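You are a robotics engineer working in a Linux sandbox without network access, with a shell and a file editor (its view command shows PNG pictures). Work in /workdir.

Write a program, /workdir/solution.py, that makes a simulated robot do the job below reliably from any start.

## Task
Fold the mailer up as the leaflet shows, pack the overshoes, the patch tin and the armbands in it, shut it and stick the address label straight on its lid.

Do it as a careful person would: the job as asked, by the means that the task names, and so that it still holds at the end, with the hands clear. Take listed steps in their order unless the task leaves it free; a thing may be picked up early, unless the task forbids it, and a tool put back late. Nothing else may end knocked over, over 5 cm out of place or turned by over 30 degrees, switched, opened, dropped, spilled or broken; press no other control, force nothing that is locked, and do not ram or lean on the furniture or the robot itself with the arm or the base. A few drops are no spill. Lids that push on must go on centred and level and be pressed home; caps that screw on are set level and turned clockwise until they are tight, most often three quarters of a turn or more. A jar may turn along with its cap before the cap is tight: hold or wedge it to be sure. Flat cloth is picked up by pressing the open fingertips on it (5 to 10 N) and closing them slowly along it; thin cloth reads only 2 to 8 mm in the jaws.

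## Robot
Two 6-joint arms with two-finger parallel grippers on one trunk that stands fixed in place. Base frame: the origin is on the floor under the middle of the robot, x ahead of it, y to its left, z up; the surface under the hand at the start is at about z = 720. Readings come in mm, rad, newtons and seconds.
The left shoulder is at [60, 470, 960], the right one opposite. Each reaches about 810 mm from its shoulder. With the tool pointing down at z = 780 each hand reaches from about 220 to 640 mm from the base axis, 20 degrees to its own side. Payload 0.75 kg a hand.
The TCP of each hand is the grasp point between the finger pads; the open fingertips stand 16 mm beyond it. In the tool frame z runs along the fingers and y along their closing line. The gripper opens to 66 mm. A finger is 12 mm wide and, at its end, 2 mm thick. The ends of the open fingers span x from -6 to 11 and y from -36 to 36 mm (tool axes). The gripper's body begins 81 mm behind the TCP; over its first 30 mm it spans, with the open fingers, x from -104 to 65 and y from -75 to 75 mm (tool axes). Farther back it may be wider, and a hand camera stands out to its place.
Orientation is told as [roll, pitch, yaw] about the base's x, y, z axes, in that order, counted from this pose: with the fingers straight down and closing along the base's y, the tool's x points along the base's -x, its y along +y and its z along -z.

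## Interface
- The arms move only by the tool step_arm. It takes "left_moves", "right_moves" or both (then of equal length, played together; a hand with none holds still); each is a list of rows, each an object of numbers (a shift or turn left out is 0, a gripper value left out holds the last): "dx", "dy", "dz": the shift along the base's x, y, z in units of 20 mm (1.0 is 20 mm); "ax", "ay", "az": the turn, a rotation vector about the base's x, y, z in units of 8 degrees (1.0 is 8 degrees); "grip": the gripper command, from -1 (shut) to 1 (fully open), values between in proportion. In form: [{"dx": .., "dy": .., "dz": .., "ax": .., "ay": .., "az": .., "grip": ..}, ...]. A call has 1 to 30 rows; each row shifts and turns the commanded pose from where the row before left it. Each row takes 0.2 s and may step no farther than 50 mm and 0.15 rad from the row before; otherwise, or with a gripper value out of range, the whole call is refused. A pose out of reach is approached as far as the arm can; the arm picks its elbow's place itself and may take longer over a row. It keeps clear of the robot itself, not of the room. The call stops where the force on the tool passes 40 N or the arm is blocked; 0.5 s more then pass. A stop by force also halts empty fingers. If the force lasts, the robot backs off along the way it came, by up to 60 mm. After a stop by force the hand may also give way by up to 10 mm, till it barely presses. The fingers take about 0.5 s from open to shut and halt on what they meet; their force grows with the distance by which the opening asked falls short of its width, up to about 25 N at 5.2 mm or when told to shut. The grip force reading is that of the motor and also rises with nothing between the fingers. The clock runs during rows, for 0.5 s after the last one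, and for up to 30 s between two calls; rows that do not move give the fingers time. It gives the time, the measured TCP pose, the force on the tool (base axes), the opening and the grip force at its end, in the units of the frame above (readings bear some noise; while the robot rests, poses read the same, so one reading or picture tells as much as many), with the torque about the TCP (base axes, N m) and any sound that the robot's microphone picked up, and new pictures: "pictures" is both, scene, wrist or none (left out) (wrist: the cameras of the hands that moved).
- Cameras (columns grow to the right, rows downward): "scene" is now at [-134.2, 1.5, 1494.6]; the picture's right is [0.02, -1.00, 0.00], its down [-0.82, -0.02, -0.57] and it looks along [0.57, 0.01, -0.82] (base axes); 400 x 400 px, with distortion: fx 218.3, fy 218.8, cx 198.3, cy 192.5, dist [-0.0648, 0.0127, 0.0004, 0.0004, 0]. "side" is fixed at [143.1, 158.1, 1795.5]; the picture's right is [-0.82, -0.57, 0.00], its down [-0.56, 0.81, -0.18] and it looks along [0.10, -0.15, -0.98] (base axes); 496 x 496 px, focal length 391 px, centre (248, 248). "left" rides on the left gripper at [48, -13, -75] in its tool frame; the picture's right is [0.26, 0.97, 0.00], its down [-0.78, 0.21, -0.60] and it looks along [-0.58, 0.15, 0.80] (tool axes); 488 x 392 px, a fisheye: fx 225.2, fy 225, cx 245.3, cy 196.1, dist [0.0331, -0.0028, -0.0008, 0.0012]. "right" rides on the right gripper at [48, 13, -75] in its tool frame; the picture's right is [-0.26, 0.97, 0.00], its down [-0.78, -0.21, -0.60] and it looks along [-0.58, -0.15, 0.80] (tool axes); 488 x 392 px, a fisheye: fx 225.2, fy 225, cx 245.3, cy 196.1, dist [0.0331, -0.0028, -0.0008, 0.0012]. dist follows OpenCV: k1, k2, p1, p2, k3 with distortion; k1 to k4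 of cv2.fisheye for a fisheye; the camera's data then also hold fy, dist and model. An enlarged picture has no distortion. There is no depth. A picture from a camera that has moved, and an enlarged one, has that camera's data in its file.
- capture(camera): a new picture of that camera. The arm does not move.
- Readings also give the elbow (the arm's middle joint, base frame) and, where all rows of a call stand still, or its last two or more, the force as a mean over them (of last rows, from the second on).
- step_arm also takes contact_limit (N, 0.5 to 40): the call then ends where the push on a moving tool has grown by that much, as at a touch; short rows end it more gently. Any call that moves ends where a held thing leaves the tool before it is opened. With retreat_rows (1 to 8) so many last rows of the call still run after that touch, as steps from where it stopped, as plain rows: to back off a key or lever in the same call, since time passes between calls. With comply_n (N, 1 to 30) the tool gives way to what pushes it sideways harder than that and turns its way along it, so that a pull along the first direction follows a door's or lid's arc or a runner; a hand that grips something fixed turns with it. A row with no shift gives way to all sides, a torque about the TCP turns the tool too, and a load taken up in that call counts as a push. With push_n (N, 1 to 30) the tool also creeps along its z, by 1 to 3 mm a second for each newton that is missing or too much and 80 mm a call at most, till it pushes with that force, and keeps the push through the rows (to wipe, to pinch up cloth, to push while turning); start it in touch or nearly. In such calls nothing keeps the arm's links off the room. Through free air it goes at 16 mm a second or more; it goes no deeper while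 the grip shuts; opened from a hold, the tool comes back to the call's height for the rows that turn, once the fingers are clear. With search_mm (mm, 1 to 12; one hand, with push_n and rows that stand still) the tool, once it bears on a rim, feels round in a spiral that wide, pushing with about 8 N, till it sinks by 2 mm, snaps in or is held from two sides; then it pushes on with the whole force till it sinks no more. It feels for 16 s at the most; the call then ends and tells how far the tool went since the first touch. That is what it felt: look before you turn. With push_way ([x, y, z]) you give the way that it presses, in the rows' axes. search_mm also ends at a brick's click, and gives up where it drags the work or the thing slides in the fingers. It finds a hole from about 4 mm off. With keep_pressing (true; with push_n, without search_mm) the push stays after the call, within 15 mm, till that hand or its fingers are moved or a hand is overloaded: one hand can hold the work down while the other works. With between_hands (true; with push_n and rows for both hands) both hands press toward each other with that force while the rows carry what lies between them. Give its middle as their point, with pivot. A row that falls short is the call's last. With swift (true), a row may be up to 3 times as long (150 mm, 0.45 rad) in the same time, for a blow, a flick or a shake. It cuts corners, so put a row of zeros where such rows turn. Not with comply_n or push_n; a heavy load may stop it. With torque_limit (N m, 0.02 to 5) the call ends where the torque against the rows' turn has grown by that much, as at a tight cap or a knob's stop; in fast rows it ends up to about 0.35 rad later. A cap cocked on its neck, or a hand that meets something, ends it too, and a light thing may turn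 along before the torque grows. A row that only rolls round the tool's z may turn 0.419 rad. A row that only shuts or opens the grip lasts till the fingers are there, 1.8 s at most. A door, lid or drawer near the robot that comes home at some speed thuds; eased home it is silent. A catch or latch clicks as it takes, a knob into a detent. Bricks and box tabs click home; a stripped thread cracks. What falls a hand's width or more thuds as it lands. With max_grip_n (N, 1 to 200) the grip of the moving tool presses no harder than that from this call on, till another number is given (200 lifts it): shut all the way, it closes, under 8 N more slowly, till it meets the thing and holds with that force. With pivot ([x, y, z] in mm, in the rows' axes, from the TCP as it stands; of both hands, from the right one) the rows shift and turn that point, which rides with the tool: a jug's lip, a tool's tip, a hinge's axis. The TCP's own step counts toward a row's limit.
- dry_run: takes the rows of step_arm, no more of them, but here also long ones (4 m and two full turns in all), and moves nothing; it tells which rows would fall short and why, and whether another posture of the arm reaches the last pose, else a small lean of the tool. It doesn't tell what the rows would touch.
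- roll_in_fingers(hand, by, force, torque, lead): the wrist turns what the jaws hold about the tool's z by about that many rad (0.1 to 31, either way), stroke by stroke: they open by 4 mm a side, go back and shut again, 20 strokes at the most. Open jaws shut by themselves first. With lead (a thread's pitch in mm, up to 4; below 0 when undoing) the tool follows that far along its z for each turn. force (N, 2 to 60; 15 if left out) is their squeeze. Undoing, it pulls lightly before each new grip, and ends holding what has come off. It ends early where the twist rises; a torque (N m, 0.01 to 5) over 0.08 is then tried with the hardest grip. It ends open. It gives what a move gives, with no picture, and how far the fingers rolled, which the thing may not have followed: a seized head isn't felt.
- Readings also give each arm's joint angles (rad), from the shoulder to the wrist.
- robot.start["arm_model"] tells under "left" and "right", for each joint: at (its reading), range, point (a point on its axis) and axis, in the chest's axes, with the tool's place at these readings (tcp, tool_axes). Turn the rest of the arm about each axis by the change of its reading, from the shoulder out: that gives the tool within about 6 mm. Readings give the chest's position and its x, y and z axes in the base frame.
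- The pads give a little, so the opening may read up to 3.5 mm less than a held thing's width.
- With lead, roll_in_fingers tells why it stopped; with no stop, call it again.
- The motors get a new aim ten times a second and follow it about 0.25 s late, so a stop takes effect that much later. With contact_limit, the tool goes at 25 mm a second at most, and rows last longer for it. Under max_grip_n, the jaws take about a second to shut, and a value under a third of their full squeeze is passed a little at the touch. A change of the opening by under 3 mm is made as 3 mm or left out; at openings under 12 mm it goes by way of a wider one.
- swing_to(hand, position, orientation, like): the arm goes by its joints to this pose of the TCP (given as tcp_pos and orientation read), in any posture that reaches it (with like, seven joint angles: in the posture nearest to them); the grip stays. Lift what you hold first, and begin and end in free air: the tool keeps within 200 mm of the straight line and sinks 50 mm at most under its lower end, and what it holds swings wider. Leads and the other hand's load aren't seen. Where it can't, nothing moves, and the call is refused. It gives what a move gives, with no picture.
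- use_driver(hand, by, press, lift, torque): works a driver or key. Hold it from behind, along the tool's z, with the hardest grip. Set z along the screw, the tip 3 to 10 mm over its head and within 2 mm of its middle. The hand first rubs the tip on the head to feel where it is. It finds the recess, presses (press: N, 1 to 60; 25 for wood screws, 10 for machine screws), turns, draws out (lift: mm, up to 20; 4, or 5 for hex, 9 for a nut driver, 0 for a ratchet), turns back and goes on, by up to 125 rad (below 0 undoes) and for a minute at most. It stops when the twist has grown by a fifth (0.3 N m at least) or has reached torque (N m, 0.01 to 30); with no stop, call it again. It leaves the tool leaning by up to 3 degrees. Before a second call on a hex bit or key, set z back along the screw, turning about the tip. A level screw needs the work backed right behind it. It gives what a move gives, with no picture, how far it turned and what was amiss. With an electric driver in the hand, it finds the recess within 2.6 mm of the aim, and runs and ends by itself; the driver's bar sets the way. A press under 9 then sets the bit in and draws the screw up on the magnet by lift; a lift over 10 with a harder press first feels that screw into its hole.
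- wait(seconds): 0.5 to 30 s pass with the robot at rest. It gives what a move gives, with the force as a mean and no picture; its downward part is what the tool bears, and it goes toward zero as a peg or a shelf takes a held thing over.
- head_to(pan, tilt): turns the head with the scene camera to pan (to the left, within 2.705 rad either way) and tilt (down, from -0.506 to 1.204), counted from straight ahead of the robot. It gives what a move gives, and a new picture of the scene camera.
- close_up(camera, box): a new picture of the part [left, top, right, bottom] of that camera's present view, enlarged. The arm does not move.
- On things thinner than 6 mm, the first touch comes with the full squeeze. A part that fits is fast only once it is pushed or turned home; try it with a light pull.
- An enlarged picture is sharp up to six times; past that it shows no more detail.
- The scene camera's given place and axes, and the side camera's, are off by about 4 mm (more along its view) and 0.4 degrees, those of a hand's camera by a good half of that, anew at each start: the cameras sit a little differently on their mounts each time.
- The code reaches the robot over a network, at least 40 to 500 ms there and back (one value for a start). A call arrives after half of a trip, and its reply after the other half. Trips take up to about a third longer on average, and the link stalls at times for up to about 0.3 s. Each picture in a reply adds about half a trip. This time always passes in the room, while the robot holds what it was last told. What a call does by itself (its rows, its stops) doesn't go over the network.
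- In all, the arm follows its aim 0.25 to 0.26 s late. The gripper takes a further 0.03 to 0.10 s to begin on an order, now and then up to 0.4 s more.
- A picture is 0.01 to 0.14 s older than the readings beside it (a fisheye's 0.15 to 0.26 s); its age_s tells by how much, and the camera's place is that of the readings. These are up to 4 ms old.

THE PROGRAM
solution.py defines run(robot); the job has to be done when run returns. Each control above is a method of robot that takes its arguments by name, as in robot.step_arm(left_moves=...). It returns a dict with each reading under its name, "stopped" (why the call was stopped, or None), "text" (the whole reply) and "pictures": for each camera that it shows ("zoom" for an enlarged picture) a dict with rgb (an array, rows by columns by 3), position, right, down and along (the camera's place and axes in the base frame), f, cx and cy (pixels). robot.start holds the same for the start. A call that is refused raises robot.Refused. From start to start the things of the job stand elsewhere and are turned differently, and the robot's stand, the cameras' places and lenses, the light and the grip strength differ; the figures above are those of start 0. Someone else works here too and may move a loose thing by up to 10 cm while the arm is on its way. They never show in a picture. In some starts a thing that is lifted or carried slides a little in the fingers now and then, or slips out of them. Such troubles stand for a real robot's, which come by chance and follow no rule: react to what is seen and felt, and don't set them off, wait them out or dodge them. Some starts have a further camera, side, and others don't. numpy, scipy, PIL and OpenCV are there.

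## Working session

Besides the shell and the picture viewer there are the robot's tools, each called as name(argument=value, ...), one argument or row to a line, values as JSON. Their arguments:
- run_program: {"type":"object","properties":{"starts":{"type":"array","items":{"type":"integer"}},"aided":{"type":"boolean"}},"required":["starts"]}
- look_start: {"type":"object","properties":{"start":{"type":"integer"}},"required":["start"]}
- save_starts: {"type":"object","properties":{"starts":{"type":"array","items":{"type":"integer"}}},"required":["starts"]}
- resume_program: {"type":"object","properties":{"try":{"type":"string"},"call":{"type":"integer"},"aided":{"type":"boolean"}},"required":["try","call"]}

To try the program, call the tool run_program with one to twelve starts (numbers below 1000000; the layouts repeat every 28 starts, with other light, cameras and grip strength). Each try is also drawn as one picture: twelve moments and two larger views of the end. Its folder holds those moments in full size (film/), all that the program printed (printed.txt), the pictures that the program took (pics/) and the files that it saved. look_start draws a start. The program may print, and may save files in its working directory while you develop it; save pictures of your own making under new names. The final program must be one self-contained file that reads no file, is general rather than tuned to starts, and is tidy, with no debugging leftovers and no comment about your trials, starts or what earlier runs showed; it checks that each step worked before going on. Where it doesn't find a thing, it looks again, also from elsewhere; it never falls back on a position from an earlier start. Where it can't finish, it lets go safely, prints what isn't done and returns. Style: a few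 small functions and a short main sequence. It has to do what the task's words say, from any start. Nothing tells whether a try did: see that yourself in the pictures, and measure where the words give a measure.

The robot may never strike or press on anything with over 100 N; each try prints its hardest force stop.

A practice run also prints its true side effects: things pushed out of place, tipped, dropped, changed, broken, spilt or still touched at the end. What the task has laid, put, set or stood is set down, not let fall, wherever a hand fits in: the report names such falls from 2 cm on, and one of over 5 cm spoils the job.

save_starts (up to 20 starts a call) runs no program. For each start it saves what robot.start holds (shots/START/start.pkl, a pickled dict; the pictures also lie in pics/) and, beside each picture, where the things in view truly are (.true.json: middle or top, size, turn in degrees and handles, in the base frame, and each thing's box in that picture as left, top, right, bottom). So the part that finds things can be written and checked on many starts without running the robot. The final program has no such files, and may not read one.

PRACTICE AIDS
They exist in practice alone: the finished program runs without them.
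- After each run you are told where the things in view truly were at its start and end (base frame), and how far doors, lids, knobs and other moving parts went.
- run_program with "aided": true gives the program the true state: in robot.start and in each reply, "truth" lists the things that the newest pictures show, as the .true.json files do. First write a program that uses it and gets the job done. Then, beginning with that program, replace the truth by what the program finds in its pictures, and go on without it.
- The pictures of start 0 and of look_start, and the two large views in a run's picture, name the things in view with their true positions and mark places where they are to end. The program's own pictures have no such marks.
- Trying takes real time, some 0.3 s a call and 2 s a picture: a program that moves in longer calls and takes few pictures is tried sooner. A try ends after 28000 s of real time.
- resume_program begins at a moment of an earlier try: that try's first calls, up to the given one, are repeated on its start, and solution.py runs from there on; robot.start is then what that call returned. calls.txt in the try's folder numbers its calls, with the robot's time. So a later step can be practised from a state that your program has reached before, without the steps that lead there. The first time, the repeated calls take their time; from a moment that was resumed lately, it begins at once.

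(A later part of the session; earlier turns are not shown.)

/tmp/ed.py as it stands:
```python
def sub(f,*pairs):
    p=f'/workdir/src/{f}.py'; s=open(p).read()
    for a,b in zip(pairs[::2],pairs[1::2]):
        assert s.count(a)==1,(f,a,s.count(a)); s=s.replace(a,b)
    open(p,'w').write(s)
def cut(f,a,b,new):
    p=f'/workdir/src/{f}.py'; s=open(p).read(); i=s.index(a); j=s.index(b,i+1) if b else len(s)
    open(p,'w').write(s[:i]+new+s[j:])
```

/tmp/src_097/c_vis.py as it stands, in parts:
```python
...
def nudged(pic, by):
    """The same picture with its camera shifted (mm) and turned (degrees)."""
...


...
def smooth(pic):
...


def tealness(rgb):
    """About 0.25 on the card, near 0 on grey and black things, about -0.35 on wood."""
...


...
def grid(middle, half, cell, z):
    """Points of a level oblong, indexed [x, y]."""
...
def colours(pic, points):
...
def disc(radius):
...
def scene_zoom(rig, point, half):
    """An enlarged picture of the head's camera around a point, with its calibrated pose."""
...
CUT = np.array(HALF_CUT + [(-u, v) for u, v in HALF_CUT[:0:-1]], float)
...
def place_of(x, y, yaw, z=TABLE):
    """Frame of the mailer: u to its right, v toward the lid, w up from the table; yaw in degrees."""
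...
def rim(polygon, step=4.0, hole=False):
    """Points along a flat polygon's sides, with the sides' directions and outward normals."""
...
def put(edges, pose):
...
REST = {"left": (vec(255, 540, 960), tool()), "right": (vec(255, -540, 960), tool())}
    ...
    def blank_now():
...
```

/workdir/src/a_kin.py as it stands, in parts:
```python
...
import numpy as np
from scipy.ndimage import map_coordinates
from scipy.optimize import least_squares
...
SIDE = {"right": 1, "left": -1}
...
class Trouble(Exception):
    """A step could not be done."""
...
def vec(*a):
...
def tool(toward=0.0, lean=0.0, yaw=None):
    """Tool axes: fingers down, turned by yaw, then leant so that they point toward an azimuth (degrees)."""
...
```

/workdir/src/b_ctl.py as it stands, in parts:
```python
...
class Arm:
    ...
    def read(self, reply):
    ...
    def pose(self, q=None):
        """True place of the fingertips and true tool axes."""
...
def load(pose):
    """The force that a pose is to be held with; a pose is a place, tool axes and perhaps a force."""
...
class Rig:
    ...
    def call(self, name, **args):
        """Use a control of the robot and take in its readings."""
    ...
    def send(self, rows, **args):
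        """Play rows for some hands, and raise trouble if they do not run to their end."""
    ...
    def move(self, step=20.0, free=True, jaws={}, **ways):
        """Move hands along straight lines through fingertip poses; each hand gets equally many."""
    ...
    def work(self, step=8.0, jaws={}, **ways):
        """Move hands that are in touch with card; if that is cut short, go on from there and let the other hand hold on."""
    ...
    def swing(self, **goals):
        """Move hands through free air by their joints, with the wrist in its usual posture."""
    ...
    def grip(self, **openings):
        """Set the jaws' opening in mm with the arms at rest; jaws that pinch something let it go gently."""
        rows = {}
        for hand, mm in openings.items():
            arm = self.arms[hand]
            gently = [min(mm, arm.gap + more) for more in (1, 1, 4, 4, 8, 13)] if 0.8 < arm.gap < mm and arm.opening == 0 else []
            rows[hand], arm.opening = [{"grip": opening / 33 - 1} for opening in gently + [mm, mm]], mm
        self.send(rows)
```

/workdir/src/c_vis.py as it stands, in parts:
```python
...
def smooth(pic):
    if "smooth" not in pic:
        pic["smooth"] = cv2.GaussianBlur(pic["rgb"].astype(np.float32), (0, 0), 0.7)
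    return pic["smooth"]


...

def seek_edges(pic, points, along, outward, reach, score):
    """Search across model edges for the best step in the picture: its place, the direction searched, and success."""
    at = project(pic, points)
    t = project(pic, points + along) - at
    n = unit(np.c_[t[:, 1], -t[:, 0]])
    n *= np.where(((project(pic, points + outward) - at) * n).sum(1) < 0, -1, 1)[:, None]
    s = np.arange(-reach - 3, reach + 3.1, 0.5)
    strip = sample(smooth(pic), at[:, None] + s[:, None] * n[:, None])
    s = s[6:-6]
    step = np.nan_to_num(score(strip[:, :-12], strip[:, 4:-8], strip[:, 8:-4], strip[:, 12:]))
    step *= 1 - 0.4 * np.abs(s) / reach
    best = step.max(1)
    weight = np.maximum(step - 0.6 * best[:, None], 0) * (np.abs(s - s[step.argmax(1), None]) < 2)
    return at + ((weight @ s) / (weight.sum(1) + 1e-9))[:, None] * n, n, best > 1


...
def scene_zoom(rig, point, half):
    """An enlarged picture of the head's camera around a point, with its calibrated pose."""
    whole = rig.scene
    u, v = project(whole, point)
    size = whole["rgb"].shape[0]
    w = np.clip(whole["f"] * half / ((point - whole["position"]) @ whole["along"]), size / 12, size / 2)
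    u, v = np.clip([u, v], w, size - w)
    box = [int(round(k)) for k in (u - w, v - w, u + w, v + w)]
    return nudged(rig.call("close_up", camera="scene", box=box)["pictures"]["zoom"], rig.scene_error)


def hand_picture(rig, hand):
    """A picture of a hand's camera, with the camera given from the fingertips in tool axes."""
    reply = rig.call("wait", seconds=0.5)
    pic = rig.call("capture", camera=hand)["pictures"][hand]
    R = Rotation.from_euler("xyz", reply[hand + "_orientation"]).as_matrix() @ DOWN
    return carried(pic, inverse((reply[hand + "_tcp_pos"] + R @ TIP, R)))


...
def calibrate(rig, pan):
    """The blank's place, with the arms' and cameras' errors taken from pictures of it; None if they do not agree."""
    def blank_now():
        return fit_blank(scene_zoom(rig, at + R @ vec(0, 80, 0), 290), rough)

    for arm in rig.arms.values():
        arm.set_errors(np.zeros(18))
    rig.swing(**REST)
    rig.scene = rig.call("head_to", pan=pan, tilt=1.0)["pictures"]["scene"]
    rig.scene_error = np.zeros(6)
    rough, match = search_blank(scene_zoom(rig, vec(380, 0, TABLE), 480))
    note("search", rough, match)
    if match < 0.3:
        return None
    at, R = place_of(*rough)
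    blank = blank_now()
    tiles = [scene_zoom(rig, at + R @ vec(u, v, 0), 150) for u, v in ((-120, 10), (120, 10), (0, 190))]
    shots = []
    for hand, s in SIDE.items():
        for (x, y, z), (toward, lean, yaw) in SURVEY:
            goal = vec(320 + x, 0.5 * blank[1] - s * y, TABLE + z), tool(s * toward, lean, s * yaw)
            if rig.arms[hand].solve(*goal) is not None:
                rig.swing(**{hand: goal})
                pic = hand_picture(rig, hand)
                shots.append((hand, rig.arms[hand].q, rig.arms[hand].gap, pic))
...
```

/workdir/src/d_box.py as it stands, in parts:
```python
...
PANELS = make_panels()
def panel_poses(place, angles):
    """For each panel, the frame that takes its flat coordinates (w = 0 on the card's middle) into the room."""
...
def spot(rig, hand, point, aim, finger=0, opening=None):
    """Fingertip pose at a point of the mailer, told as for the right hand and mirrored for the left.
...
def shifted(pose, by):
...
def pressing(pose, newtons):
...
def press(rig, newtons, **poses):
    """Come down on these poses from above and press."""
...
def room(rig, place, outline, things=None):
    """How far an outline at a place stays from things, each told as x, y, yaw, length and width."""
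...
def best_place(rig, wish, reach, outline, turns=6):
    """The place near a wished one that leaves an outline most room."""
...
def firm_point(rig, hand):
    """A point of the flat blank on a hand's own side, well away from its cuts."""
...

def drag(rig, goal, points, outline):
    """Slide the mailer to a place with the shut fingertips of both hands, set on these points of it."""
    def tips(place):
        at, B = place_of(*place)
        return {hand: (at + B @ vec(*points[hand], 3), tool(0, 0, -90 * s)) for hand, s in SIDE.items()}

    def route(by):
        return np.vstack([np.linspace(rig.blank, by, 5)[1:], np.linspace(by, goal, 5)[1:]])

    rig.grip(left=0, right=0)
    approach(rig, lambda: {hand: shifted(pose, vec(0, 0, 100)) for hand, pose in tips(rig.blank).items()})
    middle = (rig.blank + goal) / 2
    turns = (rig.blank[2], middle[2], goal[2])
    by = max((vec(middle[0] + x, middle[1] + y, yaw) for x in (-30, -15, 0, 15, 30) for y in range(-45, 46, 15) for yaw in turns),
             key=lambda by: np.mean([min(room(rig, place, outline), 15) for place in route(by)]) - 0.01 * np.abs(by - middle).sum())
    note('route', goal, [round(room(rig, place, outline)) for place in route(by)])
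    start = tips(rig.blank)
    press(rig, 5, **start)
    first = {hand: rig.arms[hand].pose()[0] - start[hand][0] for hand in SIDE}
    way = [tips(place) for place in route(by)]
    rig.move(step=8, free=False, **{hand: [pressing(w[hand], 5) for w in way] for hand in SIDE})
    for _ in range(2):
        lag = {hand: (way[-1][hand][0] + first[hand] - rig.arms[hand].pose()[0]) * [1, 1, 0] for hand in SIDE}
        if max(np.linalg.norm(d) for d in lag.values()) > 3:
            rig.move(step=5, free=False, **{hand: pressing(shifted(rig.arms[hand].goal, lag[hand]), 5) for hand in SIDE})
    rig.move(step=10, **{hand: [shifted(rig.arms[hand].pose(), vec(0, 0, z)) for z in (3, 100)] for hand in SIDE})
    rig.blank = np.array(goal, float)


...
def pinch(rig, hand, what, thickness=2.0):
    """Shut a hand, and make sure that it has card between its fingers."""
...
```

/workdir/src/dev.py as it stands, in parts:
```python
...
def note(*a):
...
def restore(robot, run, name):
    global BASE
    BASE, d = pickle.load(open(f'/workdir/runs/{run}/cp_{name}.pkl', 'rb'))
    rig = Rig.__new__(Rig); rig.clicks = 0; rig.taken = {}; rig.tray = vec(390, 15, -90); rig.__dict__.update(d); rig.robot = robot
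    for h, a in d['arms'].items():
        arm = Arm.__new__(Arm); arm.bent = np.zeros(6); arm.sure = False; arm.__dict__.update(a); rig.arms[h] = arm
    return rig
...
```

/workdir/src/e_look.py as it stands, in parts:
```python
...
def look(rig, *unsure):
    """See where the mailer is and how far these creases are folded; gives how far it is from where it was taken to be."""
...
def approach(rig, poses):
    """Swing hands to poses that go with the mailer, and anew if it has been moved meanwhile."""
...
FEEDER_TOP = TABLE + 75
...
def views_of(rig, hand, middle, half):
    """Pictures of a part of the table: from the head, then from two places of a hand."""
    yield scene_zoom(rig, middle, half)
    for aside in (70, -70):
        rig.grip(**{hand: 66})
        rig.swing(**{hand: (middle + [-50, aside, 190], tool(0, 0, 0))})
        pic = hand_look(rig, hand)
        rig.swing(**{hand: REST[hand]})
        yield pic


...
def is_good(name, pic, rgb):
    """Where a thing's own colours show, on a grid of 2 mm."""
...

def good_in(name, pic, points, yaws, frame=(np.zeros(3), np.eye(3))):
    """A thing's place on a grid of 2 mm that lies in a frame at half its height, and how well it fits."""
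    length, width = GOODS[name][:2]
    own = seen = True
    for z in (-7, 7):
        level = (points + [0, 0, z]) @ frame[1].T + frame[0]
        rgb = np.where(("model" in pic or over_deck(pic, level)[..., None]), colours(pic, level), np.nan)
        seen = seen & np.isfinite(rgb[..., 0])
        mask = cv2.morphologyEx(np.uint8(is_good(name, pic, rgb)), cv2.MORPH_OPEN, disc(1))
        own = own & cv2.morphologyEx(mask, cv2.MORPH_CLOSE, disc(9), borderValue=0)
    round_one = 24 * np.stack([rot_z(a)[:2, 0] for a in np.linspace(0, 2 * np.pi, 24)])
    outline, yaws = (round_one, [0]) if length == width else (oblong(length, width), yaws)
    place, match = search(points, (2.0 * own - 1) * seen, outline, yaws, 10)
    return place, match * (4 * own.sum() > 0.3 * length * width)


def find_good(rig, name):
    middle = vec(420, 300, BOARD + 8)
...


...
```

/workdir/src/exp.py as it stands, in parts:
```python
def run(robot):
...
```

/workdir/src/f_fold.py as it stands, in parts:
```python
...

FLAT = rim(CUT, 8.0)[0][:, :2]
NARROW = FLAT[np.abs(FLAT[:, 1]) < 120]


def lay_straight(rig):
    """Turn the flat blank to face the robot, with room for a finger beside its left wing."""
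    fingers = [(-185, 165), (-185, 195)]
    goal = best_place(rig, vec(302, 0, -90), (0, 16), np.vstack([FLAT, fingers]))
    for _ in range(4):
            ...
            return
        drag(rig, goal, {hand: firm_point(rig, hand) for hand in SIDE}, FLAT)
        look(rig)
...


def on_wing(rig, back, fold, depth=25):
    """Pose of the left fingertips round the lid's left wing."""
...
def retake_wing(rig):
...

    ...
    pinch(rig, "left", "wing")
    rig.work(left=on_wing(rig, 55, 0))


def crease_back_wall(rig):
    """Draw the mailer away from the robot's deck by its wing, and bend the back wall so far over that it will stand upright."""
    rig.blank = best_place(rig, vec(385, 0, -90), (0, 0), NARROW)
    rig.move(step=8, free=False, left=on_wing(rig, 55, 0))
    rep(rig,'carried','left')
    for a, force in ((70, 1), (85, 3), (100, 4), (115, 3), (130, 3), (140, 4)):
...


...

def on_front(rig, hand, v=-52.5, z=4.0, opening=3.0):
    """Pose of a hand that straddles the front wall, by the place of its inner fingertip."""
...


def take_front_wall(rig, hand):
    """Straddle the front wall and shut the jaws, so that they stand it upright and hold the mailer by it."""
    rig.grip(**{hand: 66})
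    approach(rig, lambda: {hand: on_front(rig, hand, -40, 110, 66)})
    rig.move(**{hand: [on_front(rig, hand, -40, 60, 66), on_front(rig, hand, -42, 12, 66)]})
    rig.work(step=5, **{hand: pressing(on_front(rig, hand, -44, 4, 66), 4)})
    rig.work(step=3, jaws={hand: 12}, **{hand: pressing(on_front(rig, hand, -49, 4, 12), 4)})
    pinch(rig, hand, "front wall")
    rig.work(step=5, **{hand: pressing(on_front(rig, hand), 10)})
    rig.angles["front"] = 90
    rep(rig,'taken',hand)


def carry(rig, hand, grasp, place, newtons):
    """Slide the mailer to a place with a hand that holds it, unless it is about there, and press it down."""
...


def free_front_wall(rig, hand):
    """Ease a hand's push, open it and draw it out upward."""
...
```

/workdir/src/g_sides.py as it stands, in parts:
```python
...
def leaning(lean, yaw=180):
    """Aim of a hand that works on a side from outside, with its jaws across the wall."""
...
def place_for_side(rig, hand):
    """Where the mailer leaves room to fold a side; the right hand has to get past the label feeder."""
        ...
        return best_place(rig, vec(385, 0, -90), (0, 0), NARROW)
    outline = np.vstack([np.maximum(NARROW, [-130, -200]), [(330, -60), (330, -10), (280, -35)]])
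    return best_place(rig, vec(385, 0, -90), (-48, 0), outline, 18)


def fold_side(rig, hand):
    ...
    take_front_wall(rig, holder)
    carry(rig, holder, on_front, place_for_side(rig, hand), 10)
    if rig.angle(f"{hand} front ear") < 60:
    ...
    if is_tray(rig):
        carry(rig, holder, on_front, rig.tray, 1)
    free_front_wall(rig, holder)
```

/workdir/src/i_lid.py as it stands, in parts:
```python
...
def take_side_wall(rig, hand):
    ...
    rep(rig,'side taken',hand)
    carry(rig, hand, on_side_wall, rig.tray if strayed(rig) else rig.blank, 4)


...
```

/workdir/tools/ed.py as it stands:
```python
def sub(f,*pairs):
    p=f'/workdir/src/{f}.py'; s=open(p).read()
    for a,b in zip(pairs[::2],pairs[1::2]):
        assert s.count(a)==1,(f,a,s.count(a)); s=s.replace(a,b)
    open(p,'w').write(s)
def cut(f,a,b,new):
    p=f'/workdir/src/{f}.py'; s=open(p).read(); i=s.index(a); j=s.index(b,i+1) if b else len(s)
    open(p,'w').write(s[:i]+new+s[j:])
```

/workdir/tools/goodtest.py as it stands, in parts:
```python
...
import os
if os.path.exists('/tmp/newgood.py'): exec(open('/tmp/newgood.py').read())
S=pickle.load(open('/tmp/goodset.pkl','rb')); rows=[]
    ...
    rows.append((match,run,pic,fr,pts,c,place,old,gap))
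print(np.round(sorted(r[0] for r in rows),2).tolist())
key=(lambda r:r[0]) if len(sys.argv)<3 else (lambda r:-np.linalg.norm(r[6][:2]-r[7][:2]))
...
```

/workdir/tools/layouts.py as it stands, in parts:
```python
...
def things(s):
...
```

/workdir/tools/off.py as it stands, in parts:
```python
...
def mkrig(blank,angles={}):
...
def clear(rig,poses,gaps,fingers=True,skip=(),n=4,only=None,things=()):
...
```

```bash
cd /workdir; cat > /tmp/e5.py <<'EOF'
exec(open('/workdir/tools/ed.py').read())
sub('c_vis','cv2.GaussianBlur(pic["rgb"].astype(np.float32), (0, 0), 0.7)\n','cv2.GaussianBlur(np.float32(pic["rgb"] * pic.get("gains", 1)), (0, 0), 0.7)\n',
'''def seek_edges(''','''def colour_gains(pics):
    """Factors for red, green and blue that take a camera's colour cast out, from its pictures of the card."""
    rgb = np.vstack([smooth(pic).reshape(-1, 3) for pic in pics])
    card = np.median(rgb[tealness(rgb) > 0.15], axis=0)
    return vec(0.55, 1, 0.91) * card[1] / card


def seek_edges(''',
'''    return nudged(rig.call("close_up", camera="scene", box=box)["pictures"]["zoom"], rig.scene_error)''',
'''    pic = rig.call("close_up", camera="scene", box=box)["pictures"]["zoom"]
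    return nudged({**pic, "gains": rig.gains.get("scene", 1)}, rig.scene_error)''',
'''    pic = rig.call("capture", camera=hand)["pictures"][hand]
''','''    pic = {**rig.call("capture", camera=hand)["pictures"][hand], "gains": rig.gains.get(hand, 1)}
''',
'''    rig.scene_error = np.zeros(6)
''','''    rig.scene_error, rig.gains = np.zeros(6), {}
''',
'''    blank = blank_now()
''','''    rig.gains["scene"] = colour_gains([scene_zoom(rig, at + R @ vec(0, 80, 0), 200)])
    blank = blank_now()
''',
'''        rig.swing(**{hand: REST[hand]})
''','''        rig.swing(**{hand: REST[hand]})
        rig.gains[hand] = colour_gains([shot[3] for shot in shots if shot[0] == hand])
''')
sub('dev',"rig.taken = {};","rig.taken = {}; rig.gains = {};")
cut('b_ctl','        self.send(rows)\n',None,'''        goals = {hand: arm.goal for hand, arm in self.arms.items()}
        try:
            self.send(rows)
        except CutShort:
            self.work(**goals)
''')
EOF
python3 /tmp/e5.py
cat > tools/goodset.py <<'EOF'
exec(open('/workdir/tools/off.py').read())
from PIL import Image
out=[]
for f in sorted(glob.glob('/workdir/runs/*/looks.pkl')):
    d=f[:-10]; run=d.split('/')[-1]
    if int(run[:3])<91: continue
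    W=pickle.load(open(f,'rb'))
    F=sorted(glob.glob(d+'/pics/*.png')); im=lambda f: {'rgb':np.array(Image.open(f).convert('RGB'))}
    if not os.path.exists(d+'/cp_survey.pkl') or run[:3]=='098': continue
    G={'s':colour_gains([im([f for f in F if 'zoom' in f][1])]),'h':colour_gains([im(f) for f in F if '_left' in f][1:8])}
    for w in W[1]:
        if w[0] in ('overshoes','patch tin','armbands') and len(w)==5:
            g=1 if 'gains' in w[1] else G['h' if 'model' in w[1] else 's']
            w[1]['smooth']=(w[1]['smooth']*g).astype(np.float16)
            out.append((run,)+tuple(w))
print(len(out)); pickle.dump(out,open('/tmp/goodset.pkl','wb'))
EOF
python3 tools/goodset.py; sed -i 's/print(np.round(sorted(r\[0\] for r in rows),2).tolist())/print(*[f"{m:.2f}" for m in sorted(r[0] for r in rows)[:20]])/' tools/goodtest.py; python3 tools/goodtest.py armbands; cp /tmp/a.png /tmp/c.png; python3 tools/goodtest.py "patch tin"; cp /tmp/a.png /tmp/b.png;  python3 tools/goodtest.py overshoes; python3 -c "
import cv2,numpy as np
cv2.imwrite('/tmp/a.png',np.vstack([cv2.imread(f'/tmp/{k}.png')[:n*162] for k,n in (('a',3),('b',2),('c',1))]))"
```

```text
212
0.45 0.48 0.48 0.49 0.49 0.51 0.52 0.52 0.52 0.54 0.54 0.54 0.55 0.55 0.55 0.55 0.55 0.71 0.76 0.76
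0.27 0.42 0.43 0.48 0.49 0.52 0.52 0.55 0.56 0.59 0.59 0.61 0.61 0.62 0.62 0.62 0.62 0.62 0.64 0.65
0.35 0.45 0.46 0.48 0.50 0.51 0.56 0.57 0.58 0.58 0.59 0.60 0.61 0.61 0.62 0.62 0.62 0.62 0.62 0.63
```

View /tmp/a.png

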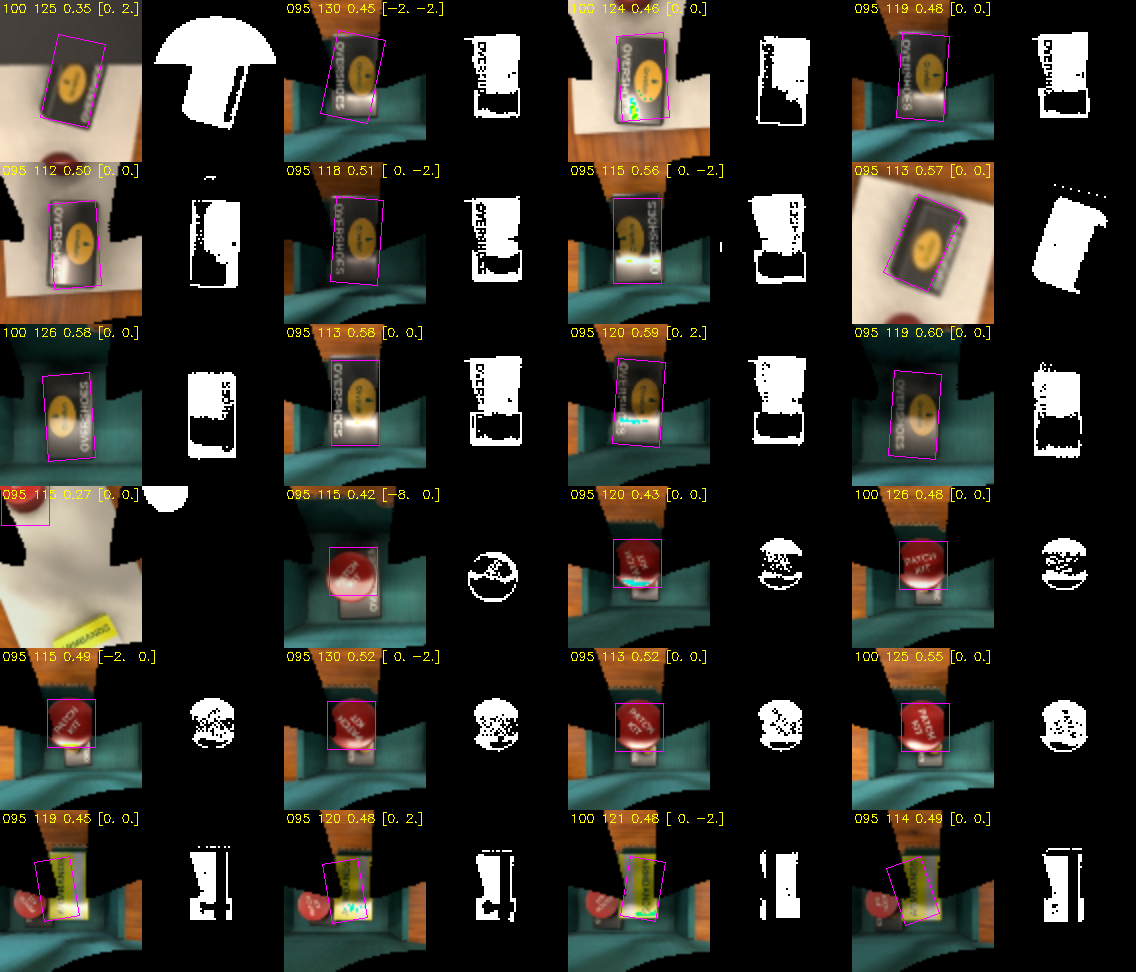

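```bash
cd /workdir; python3 - <<'EOF'
s=open('/workdir/src/e_look.py').read(); i=s.index('def good_in'); j=s.index('def find_good')
t=s[i:j].replace('mask = cv2.morphologyEx(np.uint8(is_good(name, pic, rgb)), cv2.MORPH_OPEN, disc(1))','mask = cv2.morphologyEx(np.uint8(binary_fill_holes(cv2.dilate(np.uint8(is_good(name, pic, rgb)), disc(1)))), cv2.MORPH_OPEN, disc(3)); mask = cv2.erode(mask, disc(1))')
open('/tmp/newgood.py','w').write('from scipy.ndimage import binary_fill_holes\n'+t)
EOF
python3 tools/goodtest.py armbands d; cp /tmp/a.png /tmp/c.png; python3 tools/goodtest.py "patch tin" d; cp /tmp/a.png /tmp/b.png;  python3 tools/goodtest.py overshoes d; python3 -c "
import cv2,numpy as np
cv2.imwrite('/tmp/a.png',np.vstack([cv2.imread(f'/tmp/{k}.png')[:n*162] for k,n in (('a',2),('b',2),('c',2))]))"
```

```text
0.36 0.36 0.37 0.39 0.40 0.43 0.44 0.44 0.44 0.45 0.45 0.45 0.46 0.47 0.47 0.48 0.49 0.51 0.52 0.52
0.27 0.47 0.51 0.56 0.57 0.58 0.59 0.61 0.61 0.61 0.62 0.62 0.62 0.63 0.63 0.63 0.64 0.64 0.71 0.74
0.35 0.40 0.44 0.50 0.51 0.56 0.57 0.58 0.61 0.62 0.62 0.62 0.63 0.64 0.64 0.65 0.65 0.65 0.66 0.66
```

View /tmp/a.png

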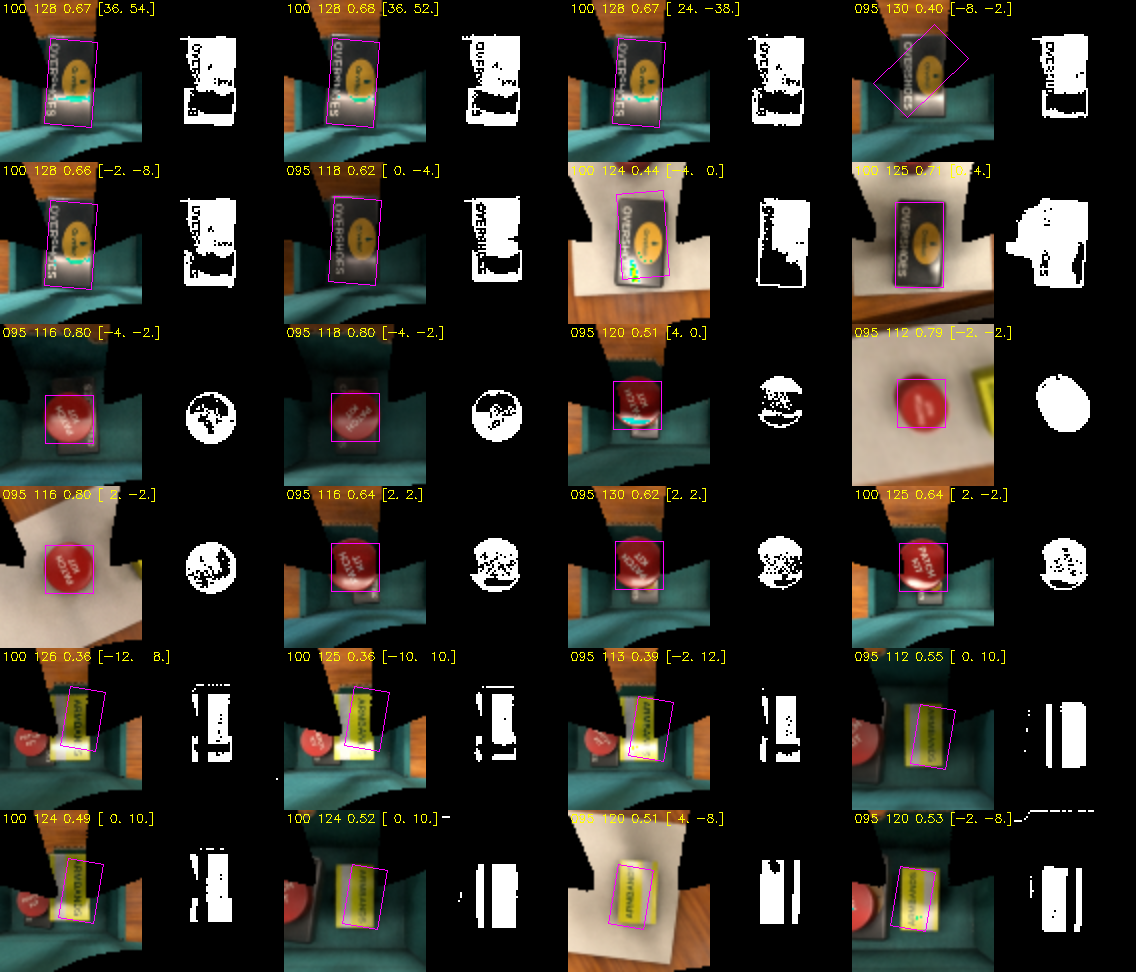

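```bash
cd /workdir; python3 - <<'EOF'
s=open('/workdir/src/e_look.py').read(); i=s.index('def good_in'); j=s.index('def find_good')
t=s[i:j].replace('np.uint8(is_good(name, pic, rgb))','np.uint8(binary_fill_holes(is_good(name, pic, rgb)))')
open('/tmp/newgood.py','w').write('from scipy.ndimage import binary_fill_holes\n'+t)
EOF
python3 tools/goodtest.py armbands d; cp /tmp/a.png /tmp/c.png; python3 tools/goodtest.py "patch tin" d; cp /tmp/a.png /tmp/b.png;  python3 tools/goodtest.py overshoes d; python3 -c "
import cv2,numpy as np
cv2.imwrite('/tmp/a.png',np.vstack([cv2.imread(f'/tmp/{k}.png')[:n*162] for k,n in (('a',2),('b',1),('c',1))]))"
```

```text
0.45 0.48 0.48 0.49 0.49 0.51 0.52 0.52 0.52 0.54 0.54 0.54 0.55 0.55 0.55 0.55 0.55 0.71 0.76 0.76
0.27 0.44 0.52 0.60 0.60 0.60 0.60 0.61 0.61 0.62 0.62 0.62 0.62 0.63 0.63 0.64 0.64 0.64 0.66 0.74
0.35 0.46 0.51 0.53 0.53 0.57 0.57 0.59 0.60 0.61 0.61 0.62 0.63 0.63 0.63 0.64 0.64 0.64 0.64 0.65
```

View /tmp/a.png

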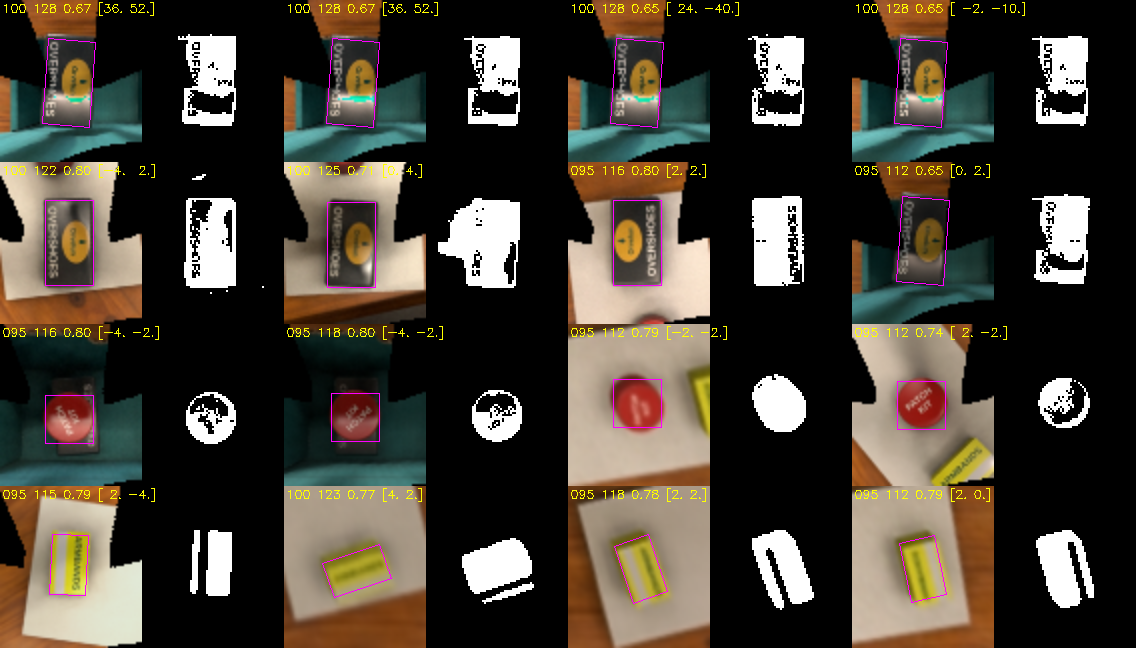

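```bash
cd /workdir; cat > /tmp/e6.py <<'EOF'
exec(open('/workdir/tools/ed.py').read())
sub('e_look','np.uint8(is_good(name, pic, rgb))','np.uint8(binary_fill_holes(is_good(name, pic, rgb)))')
sub('a_kin','import map_coordinates','import binary_fill_holes, map_coordinates')
EOF
python3 /tmp/e6.py; rm /tmp/newgood.py; cat > /tmp/w.py <<'EOF'
exec(open('/workdir/tools/off.py').read())
LOOKS,WRIST=pickle.load(open('/workdir/runs/100_start145/looks.pkl','rb')); ims=[]
for L in LOOKS:
    if L['call']>345: break
    a=np.nan_to_num(colours(L['pic'],grid((400,-170),(110,110),1.5,FEEDER_TOP))).astype(np.uint8)[::-1,::-1].copy()
    cv2.putText(a,f"{L['call']} {L['where'].split('<')[-1].split(':')[0]}",(2,12),0,0.4,(255,255,0)); ims.append(a)
ims+= [0*ims[0]]*(-len(ims)%8)
cv2.imwrite('/tmp/a.png',np.vstack([np.hstack(ims[k:k+8]) for k in range(0,len(ims),8)])[...,::-1])
EOF
python3 /tmp/w.py; cut -c1-150 runs/100_start145/notes.txt | sed -n '/CHECKPOINT s5/,/CHECKPOINT s6/p'
```

```text
[270] CHECKPOINT s5
[273] SEE approach [403.  93. -89.] moved [14.  0.  3.] err  doubt 24 back:89/ front:89/
[275] SEE approach [403.  93. -89.] moved [-0. -0.  0.] err  doubt 30 back:89/ front:89/
[280] taken [ 35.1 -54.    4. ] [ 7.1 -9.9 13.6] 2.0
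[283] SEE carry [396.  83. -93.] moved [19. 15. 15.] err  doubt 38 back:90/ front:90/
[288] front ear [ 56.5 -29.4  27.7] [ -7.6 -13.    3.7] 0.0
[290] SEE fold_ear [394.  83. -93.] moved [-1. -0. -1.] err  doubt 29 right front ear:99/ back:90/ front:91/
[294] tipped [ 39.4 -40.4  54.3] [-14.   15.1   4.4] 4.5
[296] under [210.3 -21.7  14.8] [-5.3 -8.8  5.5] 60.2
[297] bent [192.4 -20.8  21.2] [-17.  -16.8   8.5] 61.0
[300] stood [ 70.3 -10.8  77.9] [ -6.3 -13.2   3.3] 60.0
[304] SEE raise_side [388.  76. -98.] moved [-7. -7. -5.] err  doubt 41 right outer:48/ right top:39/ back:90/ front:90/
[308] (75, 60) [77.8 -7.7 94.3] [ -6.5 -12.8   2.1] 65.8
[309] (90, 75) [46.6 -8.3 76.3] [ -7.7 -13.9   3.5] 65.5
[310] (92, 100) [41.2 -9.2 56.3] [ -7.3 -14.3   4. ] 65.8
[311] (92, 120) [43.1 -8.8 43.7] [ -8.6 -14.7   4.9] 65.8
[312] (92, 138) [50.5 -8.8 31.4] [ -8.1 -15.4   4.4] 46.5
[313] 38 [57.1 -7.3 14.1] [ -7.9 -16.1   8.1] 37.5
[314] 26 [66.3 -6.4 12.8] [ 8.9 15.7 -1.1] 27.2
[315] 17 [73.  -6.3 12.4] [ 3.8  7.4 13.1] 20.2
[316] 9 [84.6 -6.4  9.4] [3.3 6.3 6.8] 9.2
[317]   TEXT ['heard: click, click']
[320] rolled [85.9 -9.8  3.7] [-12.9 -27.5   8.1] 9.5
[324] clicks 4 4
[325] SEE roll_side [385.  74. -99.] moved [-3. -2. -1.] err  doubt 25 lid:0/ flap:0/
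[328] SEE carry [395.  74. -90.] moved [ 5. -0.  0.] err  doubt 30 lid:1/ flap:-1/
[333] CHECKPOINT s6
```

View /tmp/a.png

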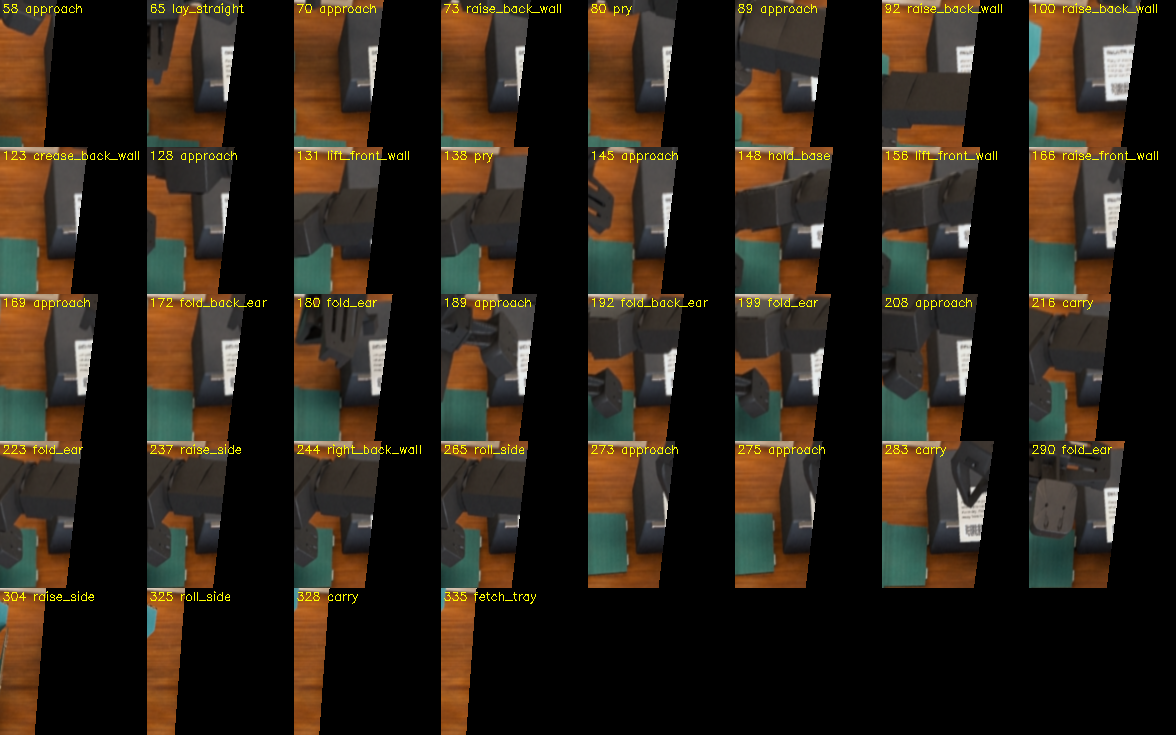

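```bash
cd /workdir; cat > /tmp/e7.py <<'EOF'
exec(open('/workdir/tools/ed.py').read())
cut('d_box','def drag(','    rig.grip(left=0, right=0)','''def footprint(rig):
    """Points round the mailer's panels where these are near the table."""
    poses = panel_poses(place_of(0, 0, 0, 0), rig.angles)
    points = np.vstack([put(rim(np.array(PANELS[name][3], float), 10.0), pose)[0] for name, pose in poses.items()])
    return points[points[:, 2] < 25, :2]


def route(rig, goal):
    """Places along which the mailer can be slid to a goal with most room."""
    def through(by):
        return np.vstack([np.linspace(rig.blank, by, 5)[1:], np.linspace(by, goal, 5)[1:]])

    def worth(by):
        return np.mean([min(room(rig, place, outline), 15) for place in through(by)]) - 0.01 * np.abs(by - middle).sum()

    middle, outline = (rig.blank + goal) / 2, footprint(rig)
    return through(max((vec(middle[0] + x, middle[1] + y, yaw) for x in range(-30, 31, 15) for y in range(-45, 46, 15)
                        for yaw in (rig.blank[2], middle[2], goal[2])), key=worth))


def taken_along(rig, pose, places):
    """The poses of a hand that goes with the mailer to these places."""
    at, B = place_of(*rig.blank)
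    return [(p + R @ B.T @ (pose[0] - at), R @ B.T @ pose[1]) for p, R in (place_of(*place) for place in places)]


def drag(rig, goal):
    """Slide the flat mailer to a place with the shut fingertips of both hands."""
    def tips():
        at, B = place_of(*rig.blank)
        return {hand: (at + B @ vec(*firm_point(rig, hand), 3), tool(0, 0, -90 * s)) for hand, s in SIDE.items()}

''')
cut('d_box','    approach(rig, lambda: {hand: shifted(pose, vec(0, 0, 100)) for hand, pose in tips(rig.blank)','        if max(np.linalg.norm(d) for d in lag','''    approach(rig, lambda: {hand: shifted(pose, vec(0, 0, 100)) for hand, pose in tips().items()})
    start, places = tips(), route(rig, goal)
    note('route', goal, [round(room(rig, place, footprint(rig))) for place in places])
    ways = {hand: [(p, start[hand][1]) for p, _ in taken_along(rig, start[hand], places)] for hand in SIDE}
    press(rig, 5, **start)
    first = {hand: rig.arms[hand].pose()[0] - start[hand][0] for hand in SIDE}
    rig.move(step=8, free=False, **{hand: [pressing(pose, 5) for pose in way] for hand, way in ways.items()})
    for _ in range(2):
        lag = {hand: (way[-1][0] + first[hand] - rig.arms[hand].pose()[0]) * [1, 1, 0] for hand, way in ways.items()}
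''')
sub('f_fold','''FLAT = rim(CUT, 8.0)[0][:, :2]
NARROW = FLAT[np.abs(FLAT[:, 1]) < 120]


''','','np.vstack([FLAT, fingers])','np.vstack([footprint(rig), fingers])','drag(rig, goal, {hand: firm_point(rig, hand) for hand in SIDE}, FLAT)','drag(rig, goal)',
'''    rig.blank = best_place(rig, vec(385, 0, -90), (0, 0), NARROW)
    rig.move(step=8, free=False, left=on_wing(rig, 55, 0))
''','''    place = best_place(rig, vec(385, 0, -90), (0, 0), footprint(rig))
    rig.move(step=8, free=False, left=taken_along(rig, on_wing(rig, 55, 0), route(rig, place)))
    rig.blank = place
''','''    rig.work(left=on_wing(rig, 55, 0))
''','''    rig.work(left=on_wing(rig, 55, 0))
    rig.angles["back"] = 55
''')
cut('f_fold','def on_front(','def take_front_wall','')
cut('f_fold','def take_front_wall','    rig.angles["front"] = 90','''def take_front_wall(rig, hand):
    """Straddle the front wall and shut the jaws, so that they stand it upright and hold the mailer by it."""
    def inner_tip(v, z, opening):
        return spot(rig, hand, (36, v, z), (90, 14, -90), 1, opening)

    rig.grip(**{hand: 66})
    approach(rig, lambda: {hand: inner_tip(-40, 110, 66)})
    rig.move(**{hand: [inner_tip(-40, 60, 66), inner_tip(-42, 12, 66)]})
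    rig.work(step=5, **{hand: pressing(inner_tip(-44, 4, 66), 4)})
    rig.work(step=3, jaws={hand: 12}, **{hand: pressing(inner_tip(-49, 4, 12), 4)})
    pinch(rig, hand, "front wall")
    rig.work(step=5, **{hand: pressing(inner_tip(-52.5, 4, 3), 10)})
''')
cut('f_fold','def carry(','def free_front_wall','''def carry(rig, hand, place, newtons):
    """Slide the mailer to a place with the hand that holds it, unless it is there already, and press it down."""
    def error():
        return np.max(np.abs(place - rig.blank) / [12, 10, 3])

    for _ in range(3):
        if error() > 1:
            way = taken_along(rig, rig.arms[hand].goal, [rig.blank, *route(rig, place)])
            rig.work(**{hand: [pressing(pose, 1) for pose in way] + [pressing(way[-1], newtons)]})
            rig.blank = place
        look(rig)
        if error() <= 1:
            return
    if error() > 2:
        raise Trouble("the mailer cannot be slid into place")


''')
sub('g_sides','(0, 0), NARROW)','(0, 0), footprint(rig))','np.maximum(NARROW, [-130, -200])','footprint(rig)','carry(rig, holder, on_front, place_for','carry(rig, holder, place_for','carry(rig, holder, on_front, rig.tray','carry(rig, holder, rig.tray')
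sub('i_lid','carry(rig, hand, on_side_wall, rig.tray','carry(rig, hand, rig.tray')
EOF
python3 /tmp/e7.py; grep -n "NARROW\|FLAT\|on_front" src/*.py
cat > /tmp/places.py <<'EOF'
exec(open('/workdir/tools/off.py').read())
sys.path.insert(0,'/workdir/tools')
from layouts import things
import time
S2={'back':85,'front':50,'left back ear':90,'right back ear':90}
S5={'back':90,'front':90,'left back ear':90,'right back ear':90,'left front ear':90,'left outer':90,'left top':90,'left inner':90}
for s in range(28):
    T,o=things(s); rig=mkrig((300,0,-90))
    l=T['address label']; b=o['small order board']; f=o['label feeder']
    rig.obstacles={'board':(*b[1][:2],b[3],b[2][0],b[2][1]),'label':(*l['centre'][:2],l['yaw'],60,80),'feeder':(*f[1][:2],f[3],120,118),'leaflet':(670,0,0,100,620)}
    out=[]; t=time.time()
    def go(p):
        r=route(rig,p); fp=footprint(rig); out.append(f'{p.astype(int)} {min(room(rig,x,fp) for x in r):3.0f}'); rig.blank=p
    rig.blank=best_place(rig,vec(302,0,-90),(0,16),np.vstack([footprint(rig),[(-185,165),(-185,195)]]))
    rig.angles={'back':55}; go(best_place(rig,vec(385,0,-90),(0,0),footprint(rig)))
    rig.angles=S5; go(place_for_side(rig,'right'))
    th=[f,('label',vec(*l['centre']),(60,80,1),l['yaw'])]
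    c=[]
    for u,v,z,lean in ((240,-22,130,38),(240,-22,45,38),(226,-22,20,38),(206,-22,18,38),(190,-10,28,30)):
        p=spot(rig,'right',(u,v,z),leaning(lean,0),-1,60)
        c+=[x for x in clear(rig,{'right':p},{'right':60},things=th,fingers=False,n=6) if any(k in x[1] for k in ('feeder','label','deck'))]
    d={}
    for x,w in c: d[w[6:]]=min(d.get(w[6:],99),x)
    print(s,' | '.join(out),{k:v for k,v in d.items() if v<22},round(time.time()-t,1))
EOF
python3 /tmp/places.py
```

```text
0 [385 -32 -90]  15 | [385  48 -90]  53 {'rail-label feeder': 17} 1.8
1 [385  72 -90]  15 | [385  72 -90]  21 {} 1.8
2 [385   0 -90]  55 | [385  16 -90] 116 {} 1.8
3 [385 -80 -90]  11 | [385   8 -90]  52 {} 1.8
4 [385  28 -90]  24 | [ 369   28 -108]  26 {'fish-deck': 6, 'stalk-deck': 6, 'finger-label': 13, 'rail-label': 16, 'finger-label feeder': 19} 1.9
5 [385  92 -90]  11 | [ 377   68 -108]  15 {'fish-deck': 13, 'stalk-deck': 14} 1.7
6 [385  72 -90]  16 | [ 385   72 -108]  15 {'finger-label': 13, 'fish-deck': 20, 'finger-label feeder': 12, 'rail-label': 17} 1.7
7 [385  80 -90]  10 | [ 353   64 -108]  15 {'fish-deck': -8, 'stalk-deck': -6, 'rail-deck': 12, 'motor-deck': 15} 1.7
8 [385   0 -90]  27 | [ 385   12 -102]  28 {'finger-label': 18, 'rail-label': 20} 1.6
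9 [385  28 -90]   6 | [ 385   48 -105]  14 {} 1.6
10 [385 -40 -90]  22 | [385  52 -90]  36 {} 1.6
11 [385  16 -90]  25 | [385   8 -96]  25 {'finger-label': 14, 'finger-label feeder': 12, 'rail-label': 16, 'rail-label feeder': 17} 1.6
12 [385  60 -90]  12 | [ 385   64 -108]  15 {'finger-label': 12, 'fish-deck': 20, 'finger-label feeder': 14, 'rail-label': 16} 1.7
13 [385  16 -90]  14 | [ 385    4 -102]  15 {'finger-label feeder': 11, 'finger-label': 21, 'rail-label': 17, 'rail-label feeder': 16} 1.6
14 [385   0 -90]  50 | [385  72 -90]  59 {'rail-label feeder': 16} 1.6
15 [385   0 -90]  37 | [385   8 -90] 123 {'rail-label feeder': 20} 1.6
16 [385 -24 -90]  24 | [385  56 -90]  56 {} 1.6
17 [385  64 -90]  25 | [ 385   56 -102]  25 {'finger-label': 11, 'finger-label feeder': 13, 'rail-label': 14, 'rail-label feeder': 19} 1.6
18 [385  64 -90]  26 | [385  64 -90]  28 {} 1.6
19 [385  44 -90]  23 | [385  20 -72]  21 {'finger-label feeder': -6, 'fish-label feeder': -1, 'rail-label feeder': 7, 'fish-label': 15, 'stalk-label feeder': 18} 1.6
20 [385 -72 -90]  19 | [385   0 -90]  77 {} 1.6
21 [385 -24 -90]  27 | [385   0 -90] 100 {} 1.6
22 [385  60 -90]  21 | [377  60 -90]  23 {'finger-label': 20, 'rail-label': 21} 1.6
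23 [385  56 -90]  26 | [ 385   44 -105]  24 {'finger-label': 15, 'finger-label feeder': 15, 'rail-label': 19} 1.6
24 [385  16 -90]  18 | [ 385   44 -105]  31 {} 1.7
25 [385  68 -96]  23 | [385  64 -99]  24 {'finger-label feeder': 7, 'rail-label feeder': 9} 1.7
26 [385   0 -90]  71 | [385  60 -90]  79 {} 1.6
27 [385  72 -96]  14 | [ 385   72 -102]  15 {} 1.6
```

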